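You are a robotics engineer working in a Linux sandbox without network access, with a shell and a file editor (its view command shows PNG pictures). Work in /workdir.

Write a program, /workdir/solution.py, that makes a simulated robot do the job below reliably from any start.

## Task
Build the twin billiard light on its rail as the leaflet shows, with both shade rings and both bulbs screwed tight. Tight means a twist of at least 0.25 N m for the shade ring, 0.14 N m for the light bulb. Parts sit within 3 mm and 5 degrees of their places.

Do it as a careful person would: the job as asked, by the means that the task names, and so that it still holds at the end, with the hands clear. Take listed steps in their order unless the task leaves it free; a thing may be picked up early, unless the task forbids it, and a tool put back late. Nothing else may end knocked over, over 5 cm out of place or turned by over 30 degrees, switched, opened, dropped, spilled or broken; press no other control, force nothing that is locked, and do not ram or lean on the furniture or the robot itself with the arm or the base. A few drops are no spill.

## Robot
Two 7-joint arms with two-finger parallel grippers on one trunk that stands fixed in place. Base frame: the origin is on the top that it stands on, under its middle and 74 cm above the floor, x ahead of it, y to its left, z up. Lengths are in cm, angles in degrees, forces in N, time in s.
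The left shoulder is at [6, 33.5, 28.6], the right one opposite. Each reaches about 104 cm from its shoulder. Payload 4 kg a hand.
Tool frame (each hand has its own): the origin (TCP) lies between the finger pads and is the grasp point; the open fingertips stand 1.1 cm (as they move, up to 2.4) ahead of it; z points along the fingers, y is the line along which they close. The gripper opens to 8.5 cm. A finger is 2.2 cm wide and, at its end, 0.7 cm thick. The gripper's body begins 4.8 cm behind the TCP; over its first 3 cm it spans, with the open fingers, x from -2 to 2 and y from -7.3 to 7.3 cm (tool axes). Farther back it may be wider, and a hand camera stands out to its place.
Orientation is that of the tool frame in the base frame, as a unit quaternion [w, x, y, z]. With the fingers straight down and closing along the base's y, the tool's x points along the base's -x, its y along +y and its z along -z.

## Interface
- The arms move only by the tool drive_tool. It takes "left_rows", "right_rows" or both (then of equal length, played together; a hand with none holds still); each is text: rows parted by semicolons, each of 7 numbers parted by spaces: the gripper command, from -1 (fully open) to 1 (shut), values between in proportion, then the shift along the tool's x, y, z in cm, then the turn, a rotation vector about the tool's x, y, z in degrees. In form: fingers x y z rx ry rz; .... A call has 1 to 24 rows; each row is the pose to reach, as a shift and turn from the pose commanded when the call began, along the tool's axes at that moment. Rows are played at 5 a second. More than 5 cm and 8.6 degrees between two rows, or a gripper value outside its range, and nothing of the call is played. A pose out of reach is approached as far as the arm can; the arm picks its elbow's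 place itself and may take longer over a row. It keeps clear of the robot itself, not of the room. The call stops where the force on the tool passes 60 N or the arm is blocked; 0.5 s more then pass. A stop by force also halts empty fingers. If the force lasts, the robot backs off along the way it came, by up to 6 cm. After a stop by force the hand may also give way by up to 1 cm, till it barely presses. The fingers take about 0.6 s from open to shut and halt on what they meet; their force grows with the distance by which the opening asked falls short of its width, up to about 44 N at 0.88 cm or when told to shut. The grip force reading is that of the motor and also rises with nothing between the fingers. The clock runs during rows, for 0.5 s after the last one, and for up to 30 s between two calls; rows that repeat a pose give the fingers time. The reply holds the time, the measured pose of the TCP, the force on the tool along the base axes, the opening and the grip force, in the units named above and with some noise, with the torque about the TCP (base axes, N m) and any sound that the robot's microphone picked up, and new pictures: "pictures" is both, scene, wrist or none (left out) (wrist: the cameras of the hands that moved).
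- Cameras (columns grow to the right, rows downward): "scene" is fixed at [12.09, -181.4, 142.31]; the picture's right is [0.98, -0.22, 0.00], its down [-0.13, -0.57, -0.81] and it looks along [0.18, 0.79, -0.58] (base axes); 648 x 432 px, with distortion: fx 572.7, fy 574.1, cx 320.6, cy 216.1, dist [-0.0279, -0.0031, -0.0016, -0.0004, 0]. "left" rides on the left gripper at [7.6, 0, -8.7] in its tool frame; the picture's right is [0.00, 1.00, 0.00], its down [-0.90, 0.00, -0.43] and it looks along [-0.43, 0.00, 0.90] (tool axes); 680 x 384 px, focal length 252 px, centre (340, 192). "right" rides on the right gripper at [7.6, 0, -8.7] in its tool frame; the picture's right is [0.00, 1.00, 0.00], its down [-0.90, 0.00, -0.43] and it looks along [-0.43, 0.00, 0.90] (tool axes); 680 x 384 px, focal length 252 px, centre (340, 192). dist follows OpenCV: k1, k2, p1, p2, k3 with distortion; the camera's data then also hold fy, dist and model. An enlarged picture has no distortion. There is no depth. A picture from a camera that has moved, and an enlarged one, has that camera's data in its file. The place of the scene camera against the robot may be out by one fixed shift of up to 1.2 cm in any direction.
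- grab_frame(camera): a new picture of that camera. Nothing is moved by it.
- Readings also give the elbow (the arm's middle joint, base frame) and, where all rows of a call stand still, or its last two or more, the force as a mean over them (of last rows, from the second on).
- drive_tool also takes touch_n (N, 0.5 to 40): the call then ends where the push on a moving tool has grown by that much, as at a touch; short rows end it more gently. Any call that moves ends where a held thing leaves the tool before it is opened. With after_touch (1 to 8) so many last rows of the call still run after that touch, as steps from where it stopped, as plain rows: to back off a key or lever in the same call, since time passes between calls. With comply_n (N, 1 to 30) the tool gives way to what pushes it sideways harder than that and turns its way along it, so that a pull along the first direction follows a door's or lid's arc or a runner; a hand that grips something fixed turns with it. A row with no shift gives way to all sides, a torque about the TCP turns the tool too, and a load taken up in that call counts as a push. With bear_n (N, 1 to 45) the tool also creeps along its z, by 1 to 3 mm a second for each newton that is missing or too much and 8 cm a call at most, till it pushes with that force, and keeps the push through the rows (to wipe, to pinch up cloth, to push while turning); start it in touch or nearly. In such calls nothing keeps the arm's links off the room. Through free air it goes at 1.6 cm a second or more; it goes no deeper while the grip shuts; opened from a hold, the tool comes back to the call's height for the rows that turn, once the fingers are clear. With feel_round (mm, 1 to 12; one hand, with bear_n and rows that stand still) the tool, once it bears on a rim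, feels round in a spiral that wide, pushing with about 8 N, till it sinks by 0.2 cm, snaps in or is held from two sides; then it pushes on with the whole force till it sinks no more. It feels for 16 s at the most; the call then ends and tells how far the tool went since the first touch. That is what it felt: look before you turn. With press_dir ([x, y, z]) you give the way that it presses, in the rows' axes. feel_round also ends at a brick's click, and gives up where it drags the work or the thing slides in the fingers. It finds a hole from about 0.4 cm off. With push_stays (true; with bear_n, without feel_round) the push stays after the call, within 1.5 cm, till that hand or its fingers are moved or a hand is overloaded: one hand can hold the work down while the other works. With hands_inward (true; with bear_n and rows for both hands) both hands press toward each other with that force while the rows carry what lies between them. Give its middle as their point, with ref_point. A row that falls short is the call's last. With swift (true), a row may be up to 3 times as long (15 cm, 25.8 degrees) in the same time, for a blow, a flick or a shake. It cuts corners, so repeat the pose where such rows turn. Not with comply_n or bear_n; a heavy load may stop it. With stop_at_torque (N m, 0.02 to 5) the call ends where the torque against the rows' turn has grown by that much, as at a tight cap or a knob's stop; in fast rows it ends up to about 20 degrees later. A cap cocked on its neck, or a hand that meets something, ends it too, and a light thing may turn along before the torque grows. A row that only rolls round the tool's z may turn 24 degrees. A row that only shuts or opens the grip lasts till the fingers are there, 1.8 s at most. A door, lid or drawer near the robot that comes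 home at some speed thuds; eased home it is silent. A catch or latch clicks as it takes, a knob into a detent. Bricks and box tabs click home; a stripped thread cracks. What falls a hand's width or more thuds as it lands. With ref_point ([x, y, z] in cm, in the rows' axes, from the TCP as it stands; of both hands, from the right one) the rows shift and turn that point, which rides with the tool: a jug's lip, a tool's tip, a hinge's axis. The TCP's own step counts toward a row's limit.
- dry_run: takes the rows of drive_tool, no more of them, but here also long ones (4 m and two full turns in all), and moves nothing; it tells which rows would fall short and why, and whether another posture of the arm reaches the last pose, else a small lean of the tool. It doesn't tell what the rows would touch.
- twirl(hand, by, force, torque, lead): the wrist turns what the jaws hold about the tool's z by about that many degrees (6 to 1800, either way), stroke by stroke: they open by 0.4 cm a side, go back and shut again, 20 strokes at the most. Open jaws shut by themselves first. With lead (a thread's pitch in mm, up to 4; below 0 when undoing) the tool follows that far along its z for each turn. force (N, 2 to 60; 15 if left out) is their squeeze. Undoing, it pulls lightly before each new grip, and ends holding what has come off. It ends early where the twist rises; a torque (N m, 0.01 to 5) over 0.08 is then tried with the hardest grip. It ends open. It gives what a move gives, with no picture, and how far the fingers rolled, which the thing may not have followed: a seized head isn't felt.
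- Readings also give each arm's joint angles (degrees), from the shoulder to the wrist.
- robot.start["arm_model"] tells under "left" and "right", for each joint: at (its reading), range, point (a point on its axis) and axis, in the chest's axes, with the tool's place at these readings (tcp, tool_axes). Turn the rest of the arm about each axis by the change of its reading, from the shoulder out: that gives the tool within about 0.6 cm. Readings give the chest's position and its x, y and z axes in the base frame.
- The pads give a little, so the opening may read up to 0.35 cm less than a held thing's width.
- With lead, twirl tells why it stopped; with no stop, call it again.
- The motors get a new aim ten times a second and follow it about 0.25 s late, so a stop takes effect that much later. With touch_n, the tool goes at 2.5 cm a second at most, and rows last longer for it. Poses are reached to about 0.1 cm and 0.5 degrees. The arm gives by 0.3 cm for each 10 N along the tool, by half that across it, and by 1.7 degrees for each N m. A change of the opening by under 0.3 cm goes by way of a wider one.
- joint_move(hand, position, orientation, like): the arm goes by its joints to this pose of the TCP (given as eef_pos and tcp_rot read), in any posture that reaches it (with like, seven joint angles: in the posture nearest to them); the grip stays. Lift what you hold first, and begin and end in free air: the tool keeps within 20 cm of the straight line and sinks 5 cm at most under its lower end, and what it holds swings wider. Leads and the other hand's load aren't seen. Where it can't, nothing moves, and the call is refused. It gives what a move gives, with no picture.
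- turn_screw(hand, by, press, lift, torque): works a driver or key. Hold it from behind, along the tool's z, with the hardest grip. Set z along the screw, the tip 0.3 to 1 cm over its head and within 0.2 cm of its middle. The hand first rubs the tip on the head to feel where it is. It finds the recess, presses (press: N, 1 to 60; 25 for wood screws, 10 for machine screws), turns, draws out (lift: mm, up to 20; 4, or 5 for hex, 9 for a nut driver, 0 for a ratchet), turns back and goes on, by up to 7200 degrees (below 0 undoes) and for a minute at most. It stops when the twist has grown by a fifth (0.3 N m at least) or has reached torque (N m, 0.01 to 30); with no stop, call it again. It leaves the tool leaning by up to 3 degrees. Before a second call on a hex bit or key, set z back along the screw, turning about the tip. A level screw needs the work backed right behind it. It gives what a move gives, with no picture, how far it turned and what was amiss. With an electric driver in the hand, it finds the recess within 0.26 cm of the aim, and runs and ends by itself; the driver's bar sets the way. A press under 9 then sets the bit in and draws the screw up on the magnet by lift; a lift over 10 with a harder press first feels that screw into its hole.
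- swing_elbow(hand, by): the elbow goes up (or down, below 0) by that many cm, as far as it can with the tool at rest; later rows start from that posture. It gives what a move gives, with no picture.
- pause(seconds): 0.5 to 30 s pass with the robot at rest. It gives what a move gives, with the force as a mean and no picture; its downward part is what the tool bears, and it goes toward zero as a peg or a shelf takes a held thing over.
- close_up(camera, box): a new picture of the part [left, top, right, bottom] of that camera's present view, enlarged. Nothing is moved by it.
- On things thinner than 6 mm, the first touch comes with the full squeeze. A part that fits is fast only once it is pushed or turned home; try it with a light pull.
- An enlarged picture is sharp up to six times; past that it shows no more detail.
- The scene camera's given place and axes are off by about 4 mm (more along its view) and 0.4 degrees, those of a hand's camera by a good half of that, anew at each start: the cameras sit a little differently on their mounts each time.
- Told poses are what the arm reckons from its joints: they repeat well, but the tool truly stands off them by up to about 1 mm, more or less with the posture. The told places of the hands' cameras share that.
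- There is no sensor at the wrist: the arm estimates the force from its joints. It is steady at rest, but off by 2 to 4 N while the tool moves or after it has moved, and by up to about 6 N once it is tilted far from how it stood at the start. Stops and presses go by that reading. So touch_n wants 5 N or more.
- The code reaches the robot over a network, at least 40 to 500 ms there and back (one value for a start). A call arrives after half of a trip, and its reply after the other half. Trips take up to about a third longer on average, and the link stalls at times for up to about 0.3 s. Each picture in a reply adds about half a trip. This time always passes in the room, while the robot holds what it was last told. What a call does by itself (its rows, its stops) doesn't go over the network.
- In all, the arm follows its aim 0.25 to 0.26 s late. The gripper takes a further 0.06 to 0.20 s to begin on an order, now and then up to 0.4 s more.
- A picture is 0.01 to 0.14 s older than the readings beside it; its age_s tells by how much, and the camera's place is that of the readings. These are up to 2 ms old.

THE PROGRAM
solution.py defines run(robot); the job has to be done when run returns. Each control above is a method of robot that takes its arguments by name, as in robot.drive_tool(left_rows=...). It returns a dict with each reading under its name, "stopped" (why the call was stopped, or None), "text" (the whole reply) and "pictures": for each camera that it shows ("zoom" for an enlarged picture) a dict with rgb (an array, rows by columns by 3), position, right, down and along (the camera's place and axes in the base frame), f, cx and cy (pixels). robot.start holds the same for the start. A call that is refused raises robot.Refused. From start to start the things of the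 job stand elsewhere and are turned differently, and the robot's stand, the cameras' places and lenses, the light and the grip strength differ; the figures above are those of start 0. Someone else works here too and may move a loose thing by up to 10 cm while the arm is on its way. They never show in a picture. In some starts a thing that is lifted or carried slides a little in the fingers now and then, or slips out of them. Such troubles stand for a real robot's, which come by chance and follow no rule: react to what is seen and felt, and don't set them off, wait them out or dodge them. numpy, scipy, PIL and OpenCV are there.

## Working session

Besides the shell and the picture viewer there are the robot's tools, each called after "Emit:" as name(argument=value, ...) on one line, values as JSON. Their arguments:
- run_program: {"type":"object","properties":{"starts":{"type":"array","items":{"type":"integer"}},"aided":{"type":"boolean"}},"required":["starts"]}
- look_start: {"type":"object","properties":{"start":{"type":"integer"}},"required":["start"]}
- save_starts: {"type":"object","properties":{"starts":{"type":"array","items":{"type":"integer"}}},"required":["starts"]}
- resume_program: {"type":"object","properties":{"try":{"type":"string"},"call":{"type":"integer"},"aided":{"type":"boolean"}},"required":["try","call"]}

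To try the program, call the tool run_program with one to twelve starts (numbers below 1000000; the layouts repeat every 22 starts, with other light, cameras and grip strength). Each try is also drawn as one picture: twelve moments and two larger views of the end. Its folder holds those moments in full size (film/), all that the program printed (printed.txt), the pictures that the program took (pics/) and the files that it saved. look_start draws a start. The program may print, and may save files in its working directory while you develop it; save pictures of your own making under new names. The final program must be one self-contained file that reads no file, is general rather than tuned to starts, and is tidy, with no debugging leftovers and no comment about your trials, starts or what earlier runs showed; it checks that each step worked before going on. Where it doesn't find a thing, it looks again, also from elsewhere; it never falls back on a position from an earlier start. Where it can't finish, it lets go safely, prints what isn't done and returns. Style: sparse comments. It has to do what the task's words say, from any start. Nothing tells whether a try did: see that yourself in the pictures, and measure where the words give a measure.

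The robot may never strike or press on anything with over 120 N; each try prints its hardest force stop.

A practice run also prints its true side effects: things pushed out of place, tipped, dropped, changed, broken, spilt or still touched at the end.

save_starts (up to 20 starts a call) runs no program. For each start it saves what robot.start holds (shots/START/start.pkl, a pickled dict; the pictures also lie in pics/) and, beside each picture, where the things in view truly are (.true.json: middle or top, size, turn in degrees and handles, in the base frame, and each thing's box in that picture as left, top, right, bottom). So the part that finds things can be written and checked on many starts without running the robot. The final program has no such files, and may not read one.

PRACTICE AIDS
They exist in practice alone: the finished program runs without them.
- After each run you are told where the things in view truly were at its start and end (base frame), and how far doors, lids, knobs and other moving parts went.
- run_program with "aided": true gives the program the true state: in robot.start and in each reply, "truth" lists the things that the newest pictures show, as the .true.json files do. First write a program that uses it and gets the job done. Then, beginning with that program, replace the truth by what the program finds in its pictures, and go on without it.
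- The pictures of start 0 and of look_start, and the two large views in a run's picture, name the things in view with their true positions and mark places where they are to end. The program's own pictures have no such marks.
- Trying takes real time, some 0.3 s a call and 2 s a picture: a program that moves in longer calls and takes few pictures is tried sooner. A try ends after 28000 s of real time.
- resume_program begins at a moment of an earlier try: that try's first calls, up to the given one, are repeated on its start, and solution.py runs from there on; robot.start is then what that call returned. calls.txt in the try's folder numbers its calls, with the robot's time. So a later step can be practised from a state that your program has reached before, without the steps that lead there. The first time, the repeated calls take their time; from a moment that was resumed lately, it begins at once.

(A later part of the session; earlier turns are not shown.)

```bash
            raise Trouble("a socket doesn't show from near by")
        socket.foot = level(arm.calibrate(sightings), RAIL_TOP)

    def confirm(self, part, shift):
        """Measures a resting part near where it is thought to be."""
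        view = self.arm.look(part.outline(shift + 0.8))
        play = 0 if tilt(part.axis) < 0.01 else 1
        found, score = refine(part, [view], shift, 0.5 * play, 6 * play)
        LOG("confirm", part.kind, found.middle - part.middle, round(score, 2), ERR(found))
        if score > GOOD_MATCH:
            part.move_to(found)
        return score > GOOD_MATCH

    def glance(self, things):
        """Follows standing things that have been slid aside; returns those that are in sight."""
        view, seen = self.arm.look(), []
        for thing in things:
            if match(thing, view, 0.3) > 0.5:
                seen.append(thing)
                continue
            cells = grid(thing.foot, 12).reshape(-1, 3) + thing.foot[2] * UP
            for found, score in detect(thing.kind, cells, thing.axis + 0 * cells, [view], 3):
                if score > 0.62 and self.bench.has_room_for(found, thing):
                    LOG("glance", thing.kind, thing.foot, found.foot, round(score, 2), ERR(found))
                    thing.move_to(found)
                    seen.append(thing)
                    break
        return seen

    def search(self, part):
        """Looks for a part in any pose, first where it was last and then all along the board."""
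        middle, along, across = self.bench.rail()
        places = sorted((middle + u * along + v * across for u in (-36, -12, 12, 36) for v in (14, -2)),
                        key=lambda place: apart(place, part.foot))
        for place in [part.middle * FLAT] + places:
            arm = self.use(self.fitter(min(self.bench.sockets, key=lambda s: apart(s.foot, place))))
            arm.opening, views = 8.5, []
            for pose in self.vantages(place + 6 * UP):
                self.travel(*pose)
                views.append(arm.look())
            NOTE("search", arm, part, None, count=len(views), place=place)
            results = detect(part.kind, *self.bench.resting_poses(part, place, 20), views, 10, 0.8, 12) if views else []
            LOG("search", part.kind, place, [(t.middle.round(1).tolist(), round(tilt(t.axis)), round(s, 2), self.bench.has_room_for(t, part)) for t, s in results[:4]], ERR(part))
            for found, score in results:
                if score > GOOD_MATCH and self.bench.has_room_for(found, part):
                    part.move_to(found)
                    self.bench.level_off(part)
                    return
        raise Lost(f"the {part.kind} is nowhere to be seen")

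    def sight_socket(self, socket, through=None):
        view = self.arm.look(socket.outline(1.8))
        if through is not None:
            view.show_only(through)
        found, score = refine(socket, [view], 0.7)
        if score < GOOD_MATCH and through is None:
            cells = grid(socket.foot, 12).reshape(-1, 3) + RAIL_TOP * UP
            for rough, _ in detect("socket", cells, UP + 0 * cells, [self.arm.look()], 3)[:1]:
                found, score = refine(rough, [self.arm.look(rough.outline(1.8))], 0.7)
        LOG("socket", found.foot - socket.foot, round(score, 2))
        if score > GOOD_MATCH:
            self.bench.shift_socket(socket, found)
        return score > GOOD_MATCH

    def sight_held(self):
        """Measures how the part sits in the fingers; returns how far that is from what was thought."""
        part = self.hold.follow()
        if not self.hold.is_firm():
            raise Trouble(f"the {part.kind} has left the fingers")
        view, before = self.arm.look(part.outline(1.5)), part.foot
        found, score = refine(part, [view], 0.5, 0.5, {"shade": 4, "collar": 2, "ring": 2}.get(part.kind, 0))
        slid, slid_score = refine(part, [view], 1.2, 1.2, 20)
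        LOG("held", part.kind, found.foot - before, round(score, 2), round(tilt(found.axis), 1), "slid", slid.foot - before, round(slid_score, 2), round(tilt(slid.axis), 1), round(evidence(slid, view) - evidence(found, view), 3), ERR(found))
        if evidence(slid, view) > evidence(found, view) + 0.03:
            found, score = slid, slid_score
        if score < GOOD_MATCH:
            raise Trouble(f"the {part.kind} doesn't show in the fingers")
        part.foot, part.axis = found.foot, found.axis
        self.hold.fix()
        return norm(part.foot - before)

    def inspect(self, part, socket, height):
        """Measures a part on its socket, where its underside should be at `height`."""
        arm = self.arm
        top = height + part.shape.height if part.kind in THREADS else SOCKET_TOP
        arm.opening = max(arm.opening, 3.0 if part.kind == "shade" else 6.5)
        self.travel(level(socket.foot, top + 4.5), tool_axes(arm.outward(socket.foot)))
        if part.kind != "bulb":
            self.sight_socket(socket)
        expected = Thing(part.kind, level(socket.foot, height))
        view = arm.look(expected.outline(2.0))
        if part.kind not in THREADS:
            view.hide(socket.circle(2.05, socket.shape.height - 0.1, 24))
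        found, score = refine(expected, [view], 0.3, 0.4, 3 if part.kind in ("shade", "ring") else 0)
        expected.foot = level(socket.foot, max(height, SOCKET_TOP - 1))
        askew, askew_score = refine(expected, [view], 1.0, 1.5, 20)
        LOG("inspect", part.kind, found.foot - level(socket.foot, height), round(score, 2), "askew", askew.foot - level(socket.foot, height), round(tilt(askew.axis)), round(askew_score, 2), round(evidence(askew, view) - evidence(found, view), 3), ERR(found))
        if evidence(askew, view) > evidence(found, view) + 0.05:
            found, score = askew, askew_score
        if score < GOOD_MATCH - 0.05:
            raise Trouble(f"the {part.kind} doesn't show on its socket")
        if part.kind == "bulb":
            # The cap is hidden in the socket, so the globe tells the lean.
            axis = unit(found.middle - level(socket.foot, SOCKET_TOP - 1))
            found = Thing("bulb", found.middle - GLOBE_HEIGHT * axis, axis)
        part.move_to(found)

    # Handling

    def reach_for(self, part, socket):
        """Brings open fingers round the part, wherever it is by now."""
        for _ in range(5):
            arm, grasp = self.choose(part, socket)
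            self.use(arm)
            planned, R = part.middle, grasp.R
            arm.opening = opening_for(grasp.width)
            above = grasp.p + grasp.entry
            self.travel(level(above, max(above[2] + 2, 13)), R)
            self.glance([t for t, _ in self.todo if t is not part and t.kind == "shade" and apart(t.foot, planned) < 25])
            if not self.confirm(part, 1.0):
                self.glance([part])
            for shift, back in ((0.8, grasp.entry), (0.5, 0 * UP)):
                if norm(part.middle - planned) > 1.5:
                    break
                p, aimed = grasp.p + part.middle - planned, part.middle
                arm.touch(p + back, R, step=1.0)
                if not self.confirm(part, shift):
                    arm.move((p + grasp.entry, R), step=1.5)
                    raise Trouble(f"the {part.kind} isn't where it was")
            else:
                if norm(arm.p - p) < 0.35 and norm(part.middle - aimed) < 0.3:
                    return grasp._replace(p=p + part.middle - aimed)
                arm.move((p + grasp.entry, R), step=1.5)
        raise Trouble(f"the fingers don't get round the {part.kind}")

    def pick(self, part, socket):
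        grasp = self.reach_for(part, socket)
        arm, p, R = self.arm, grasp.p, grasp.R
        tips = p[2] + (hand_points(grasp.width) @ R[2]).min()
        if tilt(part.axis) < 0.01 and 0 < tips - part.foot[2] < 0.1 and arm.touch(p - 0.4 * UP, R, step=0.1):
            p = level(p, arm.p[2] + 0.05 + finger_reach(grasp.width) - finger_reach(arm.gap))
        arm.settle(p, R)
        arm.fingers(grasp.width - 0.6 if part.kind == "bulb" else 0.0)
        if not 0.3 * grasp.width < arm.gap < grasp.width + 0.5:
            arm.fingers(opening_for(grasp.width))
            arm.move((p + grasp.entry, R), step=1.5)
            raise Trouble(f"the fingers missed the {part.kind}")
        self.hold = Hold(arm, part, grasp._replace(p=arm.p))
        if part.kind == "gasket" and grasp.width > 3:
            # Rubber squashes as it comes free, so it has to clear its peg briskly.
            arm.go((arm.p + 3.4 * UP, R), step=3.5)
        else:
            arm.move((arm.p + 3 * UP, R), step=1.0)
        if norm(grasp.entry) > 6:
            arm.move((p + grasp.entry, R), step=1.5)
        if not self.hold.is_firm():
            raise Trouble(f"the {part.kind} has left the fingers")

    def release(self, opening, back):
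        self.hold.follow()
        self.hold = None
        self.arm.fingers(opening)
        self.arm.move((self.arm.p + back, self.arm.R), step=1.5)

    def free_spot(self, part):
        middle, along, across = self.bench.rail()
        spots = np.array([middle + u * along + v * across for u in range(-38, 39) for v in range(-4, 18)])
        room = self.bench.distance(spots + np.array([2.5, 7, 14])[:, None, None] * UP, [part]).min(0)
        cost = 4 * np.maximum(part.shape.radius + 3 - room, 0) + 0.2 * norm((spots - part.middle) * FLAT, axis=1)
        return spots[np.argmin(cost + np.maximum(norm((spots - self.arm.kin.shoulder) * FLAT, axis=1) - 65, 0) / 4)]

    def lay_down(self):
        """Sets the held part on a free spot of the board, upright if the grip allows."""
        arm, part, grasp = self.arm, self.hold.follow(), self.hold.grasp
        spot = self.free_spot(part) + BOARD_TOP * UP
        T = self.placing(arm, part, grasp._replace(p=arm.p, R=arm.R), spot + 2.5 * UP, [])[1]
        if T is None or part.kind == "bulb":
            angle = (arm.outward(spot) - bearing(-part.axis) + 180) % 360 - 180
            T = next(T for T in (turn(UP, s * angle) for s in (1, 0.75, 0.5, 0.25, 0))
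                     if arm.may_face(spot, T @ arm.R) or np.allclose(T, np.eye(3)))
        R = T @ arm.R
        body = np.vstack([(part.outline() - arm.p) @ T.T, hand_points(arm.gap) @ R.T])
        p = level(spot - T @ (part.middle - arm.p), BOARD_TOP + 0.1 - body[:, 2].min())
        self.travel(p + 3.5 * UP, R)
        arm.touch(p, R)
        self.release(opening_for(grasp.width) + 0.4, 4 * UP)
        part.foot = part.foot + (BOARD_TOP - part.outline()[:, 2].min()) * UP
        self.bench.level_off(part)

    def upright_over(self, socket, height):
        """The pose that holds the part upright over the socket, its underside at `height`."""
        R = righting(self.arm.R @ self.hold.axis) @ self.arm.R
        return level(socket.foot, height) - R @ self.hold.foot, R

    def approach(self, socket):
        """Carries the part to where the camera sees the socket past it, or through a shade's hole."""
        arm, hold = self.arm, self.hold
        part = hold.follow()
        T = self.seating(arm, part, hold.grasp._replace(p=arm.p, R=arm.R), socket)[1]
        if T is None:
            raise Trouble(f"the {part.kind} sits too far askew in the fingers")
        R = T @ arm.R
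        sight = R @ (hold.foot - arm.lens["position"])
        for _ in range(3):
            aimed = socket.foot
            aside = 1.9 * sight * FLAT / sight[2] if part.kind == "shade" else -4.5 * unit(R[:, 0] * FLAT)
            self.travel(level(aimed, SOCKET_TOP + (1.6 if part.kind == "shade" else 2.5)) + aside - R @ hold.foot, R)
            seen = self.sight_socket(socket, hold.follow().circle(1.9, 0.1, 24) if part.kind == "shade" else None)
            if not seen:
                self.travel(arm.p + 7 * UP + (12 * unit(R @ hold.foot * FLAT) if part.kind == "shade" else aside), R)
                if not self.sight_socket(socket):
                    break
            elif apart(socket.foot, aimed) < 0.6:
                return
        raise Trouble("the socket doesn't show")

    def put_on(self, socket):
        arm, part = self.arm, self.hold.part
        depth, enough = INSERTION[part.kind]
        self.sight_held()
        for attempt in range(3):
            self.approach(socket)
            arm.move(self.upright_over(socket, SOCKET_TOP + 1.6), step=2)
            for height in (1.6, 0.5, 0.5, 0.5):
                arm.settle(*self.upright_over(socket, SOCKET_TOP + height))
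                if self.sight_held() < 0.12 and height < 1:
                    break
            p, R = self.upright_over(socket, SOCKET_TOP + 0.4)
            arm.settle(p, R)
            bottom = p + (depth - SOCKET_TOP - 0.4) * UP
            arm.touch(bottom, R, step=0.25 if part.kind == "collar" else 0.15)
            if self.hold.follow().foot[2] > enough and attempt:
                arm.play([np.zeros(6)] * 2, bear_n=8, feel_round=4, press_dir=(-UP @ arm.R).round(3).tolist())
                arm.touch(level(arm.p, bottom[2]), R, step=0.2)
            LOG("put", part.kind, self.hold.follow().foot)
            if self.hold.follow().foot[2] < enough:
                opening = 1.8 if part.kind == "gasket" else opening_for(self.hold.grasp.width)
                return self.release(opening, -4.5 * R[:, 2] if part.kind == "shade" else 3 * UP)
            arm.move((p + 1.2 * UP, R), step=1.0)
        raise Trouble(f"the {part.kind} doesn't go on its socket")

    def press_home(self, part, socket):
        """Pushes a part down the socket with a fingertip on its high side and one on its low side."""
        arm = self.arm
        arm.opening = 4.4
        outward = arm.outward(socket.foot)
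        R, reach = tool_axes(outward + (bearing(part.axis) - outward) % 180 - 90), finger_reach(arm.opening)
        thickness = 0.2 if part.kind == "shade" else part.shape.height
        above = level(socket.foot, max(SOCKET_TOP, part.foot[2] + thickness + 1) + reach + 0.3)
        self.travel(above + UP, R)
        arm.settle(above, R)
        arm.touch(level(socket.foot, part.shape.seat + thickness + reach - 0.1), R, step=0.2)
        arm.move((above, R), step=1.5)
        part.move_to(Thing(part.kind, level(socket.foot, part.shape.seat)))

    def screw(self, part, socket, undo=False):
        """Turns a ring or bulb that stands on its thread; true once it has taken the torque twice."""
        arm, thread, pinch = self.arm, THREADS[part.kind], PINCHES[part.kind][0]
        p, R = pinch_pose(pinch, arm.outward(socket.foot), 0)
        p = p + level(socket.foot, part.foot[2] + 0.15)
        arm.opening = opening_for(pinch.width)
        self.travel(p + 4 * UP, R)
        if arm.touch(p, R, step=1.0) and arm.p[2] > p[2] + 0.3:
            raise Trouble(f"the fingers don't get round the {part.kind}")
        arm.settle(p, R)
        stops = 0
        if undo:
            arm.take(self.robot.twirl(hand=arm.side, by=-720, lead=-thread.lead, torque=2 * thread.torque))
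        for _ in range(0 if undo else 4):
            stopped = arm.take(self.robot.twirl(hand=arm.side, by=120 if stops else 1800, lead=thread.lead,
                                                torque=thread.torque))
            stops = stops + 1 if stopped and "twist" in stopped else 0
            if stops == 2 or (stopped and not stops):
                break
        arm.fingers(opening_for(pinch.width) + 0.6)
        arm.move((arm.p + 4.5 * UP, arm.R), step=1.5)
        return stops == 2

    def let_go(self):
        """Frees the working hand after trouble, setting what it still holds back where it was."""
        arm, hold = self.arm, self.hold
        if hold and hold.is_firm():
            try:
                self.travel(hold.grasp.p + 3 * UP, hold.grasp.R)
            except Trouble:
                pass
            arm.touch(level(arm.p, hold.grasp.p[2]), arm.R)
            self.release(opening_for(hold.grasp.width), hold.grasp.entry)
        elif hold:
            part, self.hold = hold.follow(), None
            part.move_to(Thing(part.kind, level(part.middle, BOARD_TOP)))
        arm.touch(arm.p + 3 * UP, arm.R, step=1.0)

    # The job

    def advance(self, part, socket, nudges):
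        """Takes a part one step nearer to its place; true when it is there."""
        seat, thread = part.shape.seat, THREADS.get(part.kind)
        started = apart(part.foot, socket.foot) < 0.6 and part.foot[2] < SOCKET_TOP + 0.1
        if not started or tilt(part.axis) > (6 if thread else 30) or nudges.pop(0):
            self.pick(part, socket)
            if self.hold.grasp.relay:
                return self.lay_down()
            self.put_on(socket)
            self.inspect(part, socket, thread.start if thread else seat)
            tight = not thread
        elif thread:
            tight = self.screw(part, socket)
            self.inspect(part, socket, seat)
            if tight and part.foot[2] > seat + 0.35:
                self.screw(part, socket, undo=True)
                self.inspect(part, socket, thread.start)
                return False
        else:
            self.press_home(part, socket)
            self.inspect(part, socket, seat)
            tight = True
        return tight and norm(part.foot - level(socket.foot, seat)) < 0.35 and tilt(part.axis) < 4

    def fit(self, part, socket):
        nudges = [k % 3 == 2 for k in range(12)]
        for _ in range(12):
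            try:
                if self.advance(part, socket, nudges):
                    return
            except (Trouble, self.robot.Refused) as trouble:
                print(f"Looking again: {trouble}")
                LOG("TROUBLE", trouble)
                self.let_go()
                self.search(part)
        raise Lost(f"the {part.kind} doesn't come to sit right")

    def prepare(self):
        for arm in self.arms:
            arm.go((level(arm.p, max(arm.p[2], 38)), arm.R))
        for arm in self.arms:
            self.arm = arm
            try:
                arm.reposture(*arm.rest_pose())
            except self.robot.Refused:
                self.park()
        self.bench = self.survey()
        sockets, todo = list(self.bench.sockets), []
        for socket in sockets:
            self.calibrate(socket)
        for kind in ORDER:
            sockets.reverse()
            pair = [t for t in self.bench.parts if t.kind == kind]
            todo += zip(sorted(pair, key=lambda t: t.foot @ (sockets[1].foot - sockets[0].foot)), sockets)
        self.todo = todo

    def build(self):
        self.prepare()
        while self.todo:
            self.fit(*self.todo[0])
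            self.todo.pop(0)


def run(robot):
    job = Job(robot)
    try:
        job.build()
    except (Trouble, Lost, robot.Refused) as trouble:
        print(f"Giving up: {trouble}")
    try:
        job.let_go()
        job.park()
    except (Trouble, robot.Refused) as trouble:
        print(f"The hand stays short of its rest: {trouble}")
    left = [part.kind for part, _ in job.todo]
    print("Not fitted: " + ", ".join(left) if left else "The light is built; both rings and both bulbs are tight.")
E
python - <<'E'
from sub import sub
sub('a_geo.py',"from functools import cached_property\n","from functools import cached_property\nfrom itertools import combinations, product\n")
sub('a_geo.py','''class Trouble(Exception):
    pass
''','''class Trouble(Exception):
    """A step went wrong and may be tried anew."""


class Lost(Exception):
    """The job can't be finished."""
''')
sub('a_geo.py','THREADS = {"ring": Thread(10.5, 2.5, 0.5), "bulb": Thread(9.3, 3.6, 0.3)}\n','''THREADS = {"ring": Thread(10.5, 2.5, 0.42), "bulb": Thread(9.35, 3.6, 0.28)}
# Height that a part's underside is lowered to, and under which it may be let go.
INSERTION = {"collar": (4.6, 9.5), "gasket": (10.55, 11.1), "shade": (8.9, 10.2), "washer": (9.9, 10.45),
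             "ring": (10.3, 10.8), "bulb": (9.1, 9.9)}
# Rounds of overviews: arm, bearing and distance from its shoulder, lean.
SURVEYS = ([(1, -10, 72, 20), (1, -30, 55, 20), (0, 0, 33, 0), (0, 25, 55, 20), (0, 45, 45, 10)],
           [(0, -15, 55, 20), (0, 30, 72, 20), (1, -45, 45, 10), (1, -25, 65, 10), (1, 10, 55, 20)],
           [(1, -15, 45, 25), (1, -45, 65, 20), (0, 15, 40, 10), (0, 50, 60, 20), (0, 5, 65, 20)])
# Yaw, lean and the socket's place in the tool frame.
CALIBRATION_POSES = ((0, 20, (2, 6, 14)), (-45, 0, (3, -6, 14)), (-90, 0, (0, 0, 5)), (0, 20, (0, 0, 5)),
                     (45, 0, (5, 4, 5)), (90, 0, (0, 0, 5)), (90, 0, (0, 0, 14)))
''')
sub('d_arm.py',"        self.parked = False\n","")
sub('d_arm.py','''    def play(self''','''    def may_face(self, p, R):
        """False where the camera would have to point back at the arm."""
        return R[:, 1] @ heading(self.outward(p) - 90) > -0.55

    def rest_pose(self):
        yaw = 12 if self.side == "left" else -12
        return level(self.kin.shoulder + 42 * heading(yaw), 38), tool_axes(yaw)

    def play(self''')
sub('d_arm.py','''    def resting_poses(''','''    def level_off(self, part):
        """Takes a part that is seen nearly flat on the table, board or rail as lying just so."""
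        for height in (0.0, BOARD_TOP, RAIL_TOP, part.shape.stock):
            if tilt(part.axis) < (3 if part.kind == "shade" else 8) and abs(part.foot[2] - height) < 0.3:
                part.move_to(Thing(part.kind, level(part.middle, height)))

    def resting_poses(''')
sub('c_view.py','''    def hide(self, points):
        cv2.fillConvexPoly(self.clear, cv2.convexHull(np.rint(self.project(points)).astype(np.int32)), 0)
''','''    def patch(self, points):
        hull = cv2.convexHull(np.rint(self.project(points)).astype(np.int32))
        return cv2.fillConvexPoly(np.zeros_like(self.clear), hull, 1)

    def hide(self, points):
        self.clear *= 1 - self.patch(points)

    def show_only(self, points):
        self.clear *= self.patch(points)
''')
sub('c_view.py','def refine(','''def evidence(thing, view):
    return rate(thing.kind, thing.foot[None], thing.axis[None], view, 0.04, 56)[1, 0]


def refine(''')
s=open('src/spy.py').read()
s=s.replace("s.job.held and n == s.job.held[1].kind","s.job.hold and n == s.job.hold.part.kind")
i=s.index('def NOTE('); j=s.index('_run = run')
s=s[:i]+'''def ERR(thing):
    T = true_things(thing.kind); c = thing.at(thing.shape.height / 2)
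    if not T: return ''
    t, tl = min(T, key=lambda t: norm(t[0] - c))
    return f'ERR {c - t} tilt {tilt(thing.axis):.0f}/{tl}' if norm(c - t) < 1 else f'TRUE {t} tilt {tl}'
def _state(self):
    b = self.bench
    if not b or self.todo[0][1] is None: return None
    T = b.sockets + b.parts + b.holders
    return dict(things=[(t.kind, t.foot.tolist(), t.axis.tolist()) for t in T], front=b.front.tolist(), todo=[(T.index(p), T.index(s)) for p, s in self.todo], arm=self.arms.index(self.arm),
        arms=[dict(mount=a.mount.tolist(), opening=float(a.opening)) for a in self.arms])
def NOTE(tag, arm, thing, view, **more):
    import sys
    f = sys._getframe(2)
    SPY.notes.append(dict(tag=tag, by=f.f_code.co_name, n=SPY.n, side=arm.side, p=arm.p, R=arm.R, gap=arm.gap, mount=arm.mount.copy(), state=_state(SPY.job),
        pic=view and {k: v for k, v in view.picture.items() if k != 'rgb'}, truth=SPY.truth, **more))
    pickle.dump(SPY.notes, open('notes.pkl', 'wb'))
_fit = Job.fit
_states = {}
def _fit2(self, part, socket):
    _states[SPY.n] = _state(self)
    pickle.dump(_states, open('states.pkl', 'wb'))
    LOG('FIT', SPY.n, part.kind, self.bench.sockets.index(socket))
    return _fit(self, part, socket)
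Job.fit = _fit2
def _resume(self):
    T = [Thing(k, np.array(f), np.array(a)) for k, f, a in STATE['things']]
    self.bench = b = Bench(T[:2], T[2:14]); b.holders = T[14:]; b.front = np.array(STATE['front'])
    self.todo = [(T[i], T[j]) for i, j in STATE['todo']][:STATE['count']]; self.arm = self.arms[STATE['arm']]
    for a, d in zip(self.arms, STATE['arms']):
        for k, v in d.items(): setattr(a, k, np.array(v) if isinstance(v, list) else v)
    SPY.n += STATE['n']
'''+s[j:]
open('src/spy.py','w').write(s)
s=open('data.py').read()
s=s.replace("    for n in N:\n        for k","    for n in N:\n        if not n['pic']: continue\n        for k").replace("m.LOG=lambda *a:None;","m.LOG=lambda *a:None; m.ERR=lambda t:'';")
s+='''
def job(S,state):
    st=pickle.load(open('/workdir/shots/0/start.pkl','rb'))
    class R:
        start=st
        def grab_frame(s,camera): return st
    j=S.Job(R())
    T=[S.Thing(k,np.array(f),np.array(a)) for k,f,a in state['things']]
    j.bench=b=S.Bench(T[:2],T[2:14]); b.holders=T[14:]; b.front=np.array(state['front'])
    j.todo=[(T[i],T[k]) for i,k in state['todo']]; j.arm=j.arms[state['arm']]
    return j
def view(S,n):
    v=S.View(pic(n),n['mount']); S.hide_hand(v,n['p'],n['R'],n['gap']); return v
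def draw(S,v,things):
    import cv2
    im=v.picture['rgb'].copy(); im[v.clear==0]//=2
    for t,c in zip(things,((0,255,0),(255,0,255),(0,200,255),(255,255,0))):
        P,_,sh,_=S.contours(t.kind,t.foot[None],t.axis[None],v.eye,40)
        for u in v.project(P[sh]): cv2.circle(im,tuple(int(x) for x in u.round()),1 if v.f>400 else 0,c,-1)
    return im
'''
open('data.py','w').write(s)
E
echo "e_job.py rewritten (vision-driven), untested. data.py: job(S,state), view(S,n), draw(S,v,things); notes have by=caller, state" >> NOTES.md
cat > dev/v5.py <<'E'
import sys,time; sys.path.insert(0,'/workdir')
from data import *
S=lib(); S.LOG=print
V=[view(S,n) for n in notes('018_start6') if n['tag']=='survey']
cells=S.grid(np.array([55.0,0,0]),55).reshape(-1,3);F={}
for k in ('socket',)+S.ORDER:
    t=time.time();R=S.detect(k,cells+S.SHAPES[k].stock*S.UP,S.UP+0*cells,V,6);F[k]=sorted([r[0] for r in R[:2]],key=lambda t:t.foot[1])
    print(k,[(t.foot[:2].round(1).tolist(),round(s,2)) for t,s in R[:4]],round(time.time()-t))
T=F['socket']+[t for k in S.ORDER for t in F[k]]
b=S.Bench(T[:2],T[2:])
j=job(S,dict(things=[(t.kind,t.foot,t.axis) for t in T+b.holders],front=b.front,todo=[(i,i%2) for i in range(2,14)],arm=0))
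for p,s in j.todo:
    t=time.time();a,g=j.choose(p,s);j.arm=a
    if g.relay:
        p.foot=j.free_spot(p)+1.7*S.UP;print('  spot',p.foot,j.bench.on_rail_axes(p.foot));a,g=j.choose(p,s)
    print('    ',round(time.time()-t,1),len(j.vantages(S.level(p.foot,6))),len(j.vantages(S.level(s.foot,6))))
    p.foot=S.level(s.foot,p.shape.seat)
E
python dev/v5.py
```

```text
socket [([55.5, 12.8], 0.58), ([38.1, -4.8], 0.43), ([41.1, -25.8], 0.19)] 1
collar [([68.1, 1.7], 0.72), ([49.2, -17.4], 0.7), ([38.4, 25.4], 0.31), ([87.2, 20.8], 0.31)] 1
gasket [([74.5, 8.1], 0.77), ([42.6, -23.8], 0.73)] 0
shade [([71.1, 29.2], 0.7), ([21.6, -20.4], 0.62), ([24.8, 20.9], 0.22), ([28.4, 16.1], 0.21)] 2
washer [([80.8, 14.3], 0.8), ([36.2, -30.2], 0.78)] 0
ring [([87.3, 20.7], 0.76), ([29.9, -36.5], 0.72), ([68.6, 1.9], 0.52), ([48.6, -18.6], 0.48)] 1
bulb [([61.4, -5.1], 0.78), ([55.8, -10.7], 0.7), ([32.0, -36.2], 0.35), ([50.0, -16.3], 0.34)] 1
choose collar right 0.1 [ 49.16 -17.38   5.4 ] yaw 30 z [ 0.  0. -1.] 5.8 False [ 20.  39.   0. 103.   0.  38.  10.]
     0.2 4 4
choose collar left 1.4 [68.03  1.82  5.56] yaw -45 z [ 0.12 -0.12 -0.98] 5.8 False [25. 59.  0. 57. -4. 54. 22.]
     0.7 4 4
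choose gasket right 18.6 [ 42.6  -23.83   4.05] yaw 15 z [ 0.  0. -1.] 5.8 True [ 14.  35.   0. 119.   0.  26.   1.]
  spot [ 45.48 -15.78   1.7 ] (np.float64(-15.000000000000002), np.float64(12.999999999999995), array(1.7))
choose gasket right 0.1 [ 46.68 -17.86   4.17] yaw 30 z [ 0.  0. -1.] 1.1 False [ 20.  39.   0. 108.   0.  33.  10.]
     3.2 4 4
choose gasket left 20.9 [74.53  8.05  4.27] yaw -15 z [ 0.25 -0.07 -0.97] 5.8 True [21. 62.  0. 56.  2. 48. -7.]
  spot [65.85  9.08  1.7 ] (np.float64(16.999999999999996), np.float64(9.999999999999991), array(1.7))
choose gasket left 0.2 [66.47 11.4   4.17] yaw -15 z [ 0.  0. -1.] 1.1 False [20. 60.  0. 58.  0. 62. -5.]
     7.0 4 4
choose shade right 0.9 [ 26.1  -28.21   6.45] yaw 30 z [-0.3   0.53 -0.79] 0.27 False [-22.  38.   0. 131. -31.  46.  81.]
     0.4 4 4
choose shade left 2.2 [63.26 24.69  6.45] yaw -60 z [ 0.53  0.3  -0.79] 0.27 False [ 23.  45.   0. 107.  83.  29. -38.]
     0.8 4 4
choose washer right 2.1 [ 36.22 -30.17   5.65] yaw 15 z [ 0.  0. -1.] 5.8 False [  5.  27.   0. 132.   0.  21.  10.]
     1.8 4 4
choose washer left 5.5 [80.46 14.44  5.91] yaw -15 z [ 0.33 -0.09 -0.94] 5.8 False [14. 63.  0. 51. -1. 46.  2.]
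     5.4 4 4
choose ring right 0.9 [ 30.04 -36.49   4.1 ] yaw 0 z [-0.09  0.   -1.  ] 5.4 False [ -8.  28.   0. 139.   2.  18.   6.]
     0.6 4 4
choose ring left 7.0 [86.66 20.71  4.27] yaw 0 z [ 0.57  0.   -0.82] 5.4 False [ 11.  64.   0.  59.  16.  23. -24.]
     9.1 4 4
choose bulb right 0.1 [ 55.79 -10.73   8.15] yaw 30 z [ 0.  0. -1.] 4.5 False [24. 45.  0. 83.  0. 52.  6.]
     0.2 4 4
choose bulb left 0.6 [61.38 -5.09  8.24] yaw -30 z [ 0.08 -0.04 -1.  ] 4.5 False [35. 58.  0. 55.  0. 62. -5.]
     0.4 4 4
```

```bash
cd /workdir && ls && wc -l src/*.py && cat build.py
```

```text
build.py
data.py
dev
lay.py
lg
mont.py
pics
runs
shots
solution.py
src
start0
sub.py
  204 src/a_geo.py
  205 src/c_view.py
   33 src/cheat.py
  226 src/d_arm.py
  602 src/e_job.py
   79 src/spy.py
 1349 total
import sys,pickle,glob
# build.py [cheat] [final] [run:n[:count]] [extra.py]
a=sys.argv[1:]
files=['a_geo','c_view','d_arm','e_job']+([] if 'final' in a else ['spy'])+(['cheat'] if 'cheat' in a else [])
s=''.join(open(f'/workdir/src/{f}.py').read() for f in files)
for x in a:
    if ':' in x:
        r,n,*c=x.split(':'); st=pickle.load(open(glob.glob(f'/workdir/runs/{r}*/states.pkl')[0],'rb'))[int(n)]
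        st['n']=int(n); st['count']=int(c[0]) if c else 99
        s+=f"\nSTATE={st!r}\nJob.prepare=_resume\n".replace('np.float64','float')
    if x.endswith('.py'): s+='\n'+open(x).read()
if 'final' in a:
    s=''.join(l for l in s.splitlines(True) if not l.strip().startswith(('LOG(','NOTE(')))
open('/workdir/solution.py','w').write(s); compile(s,'solution.py','exec')
```

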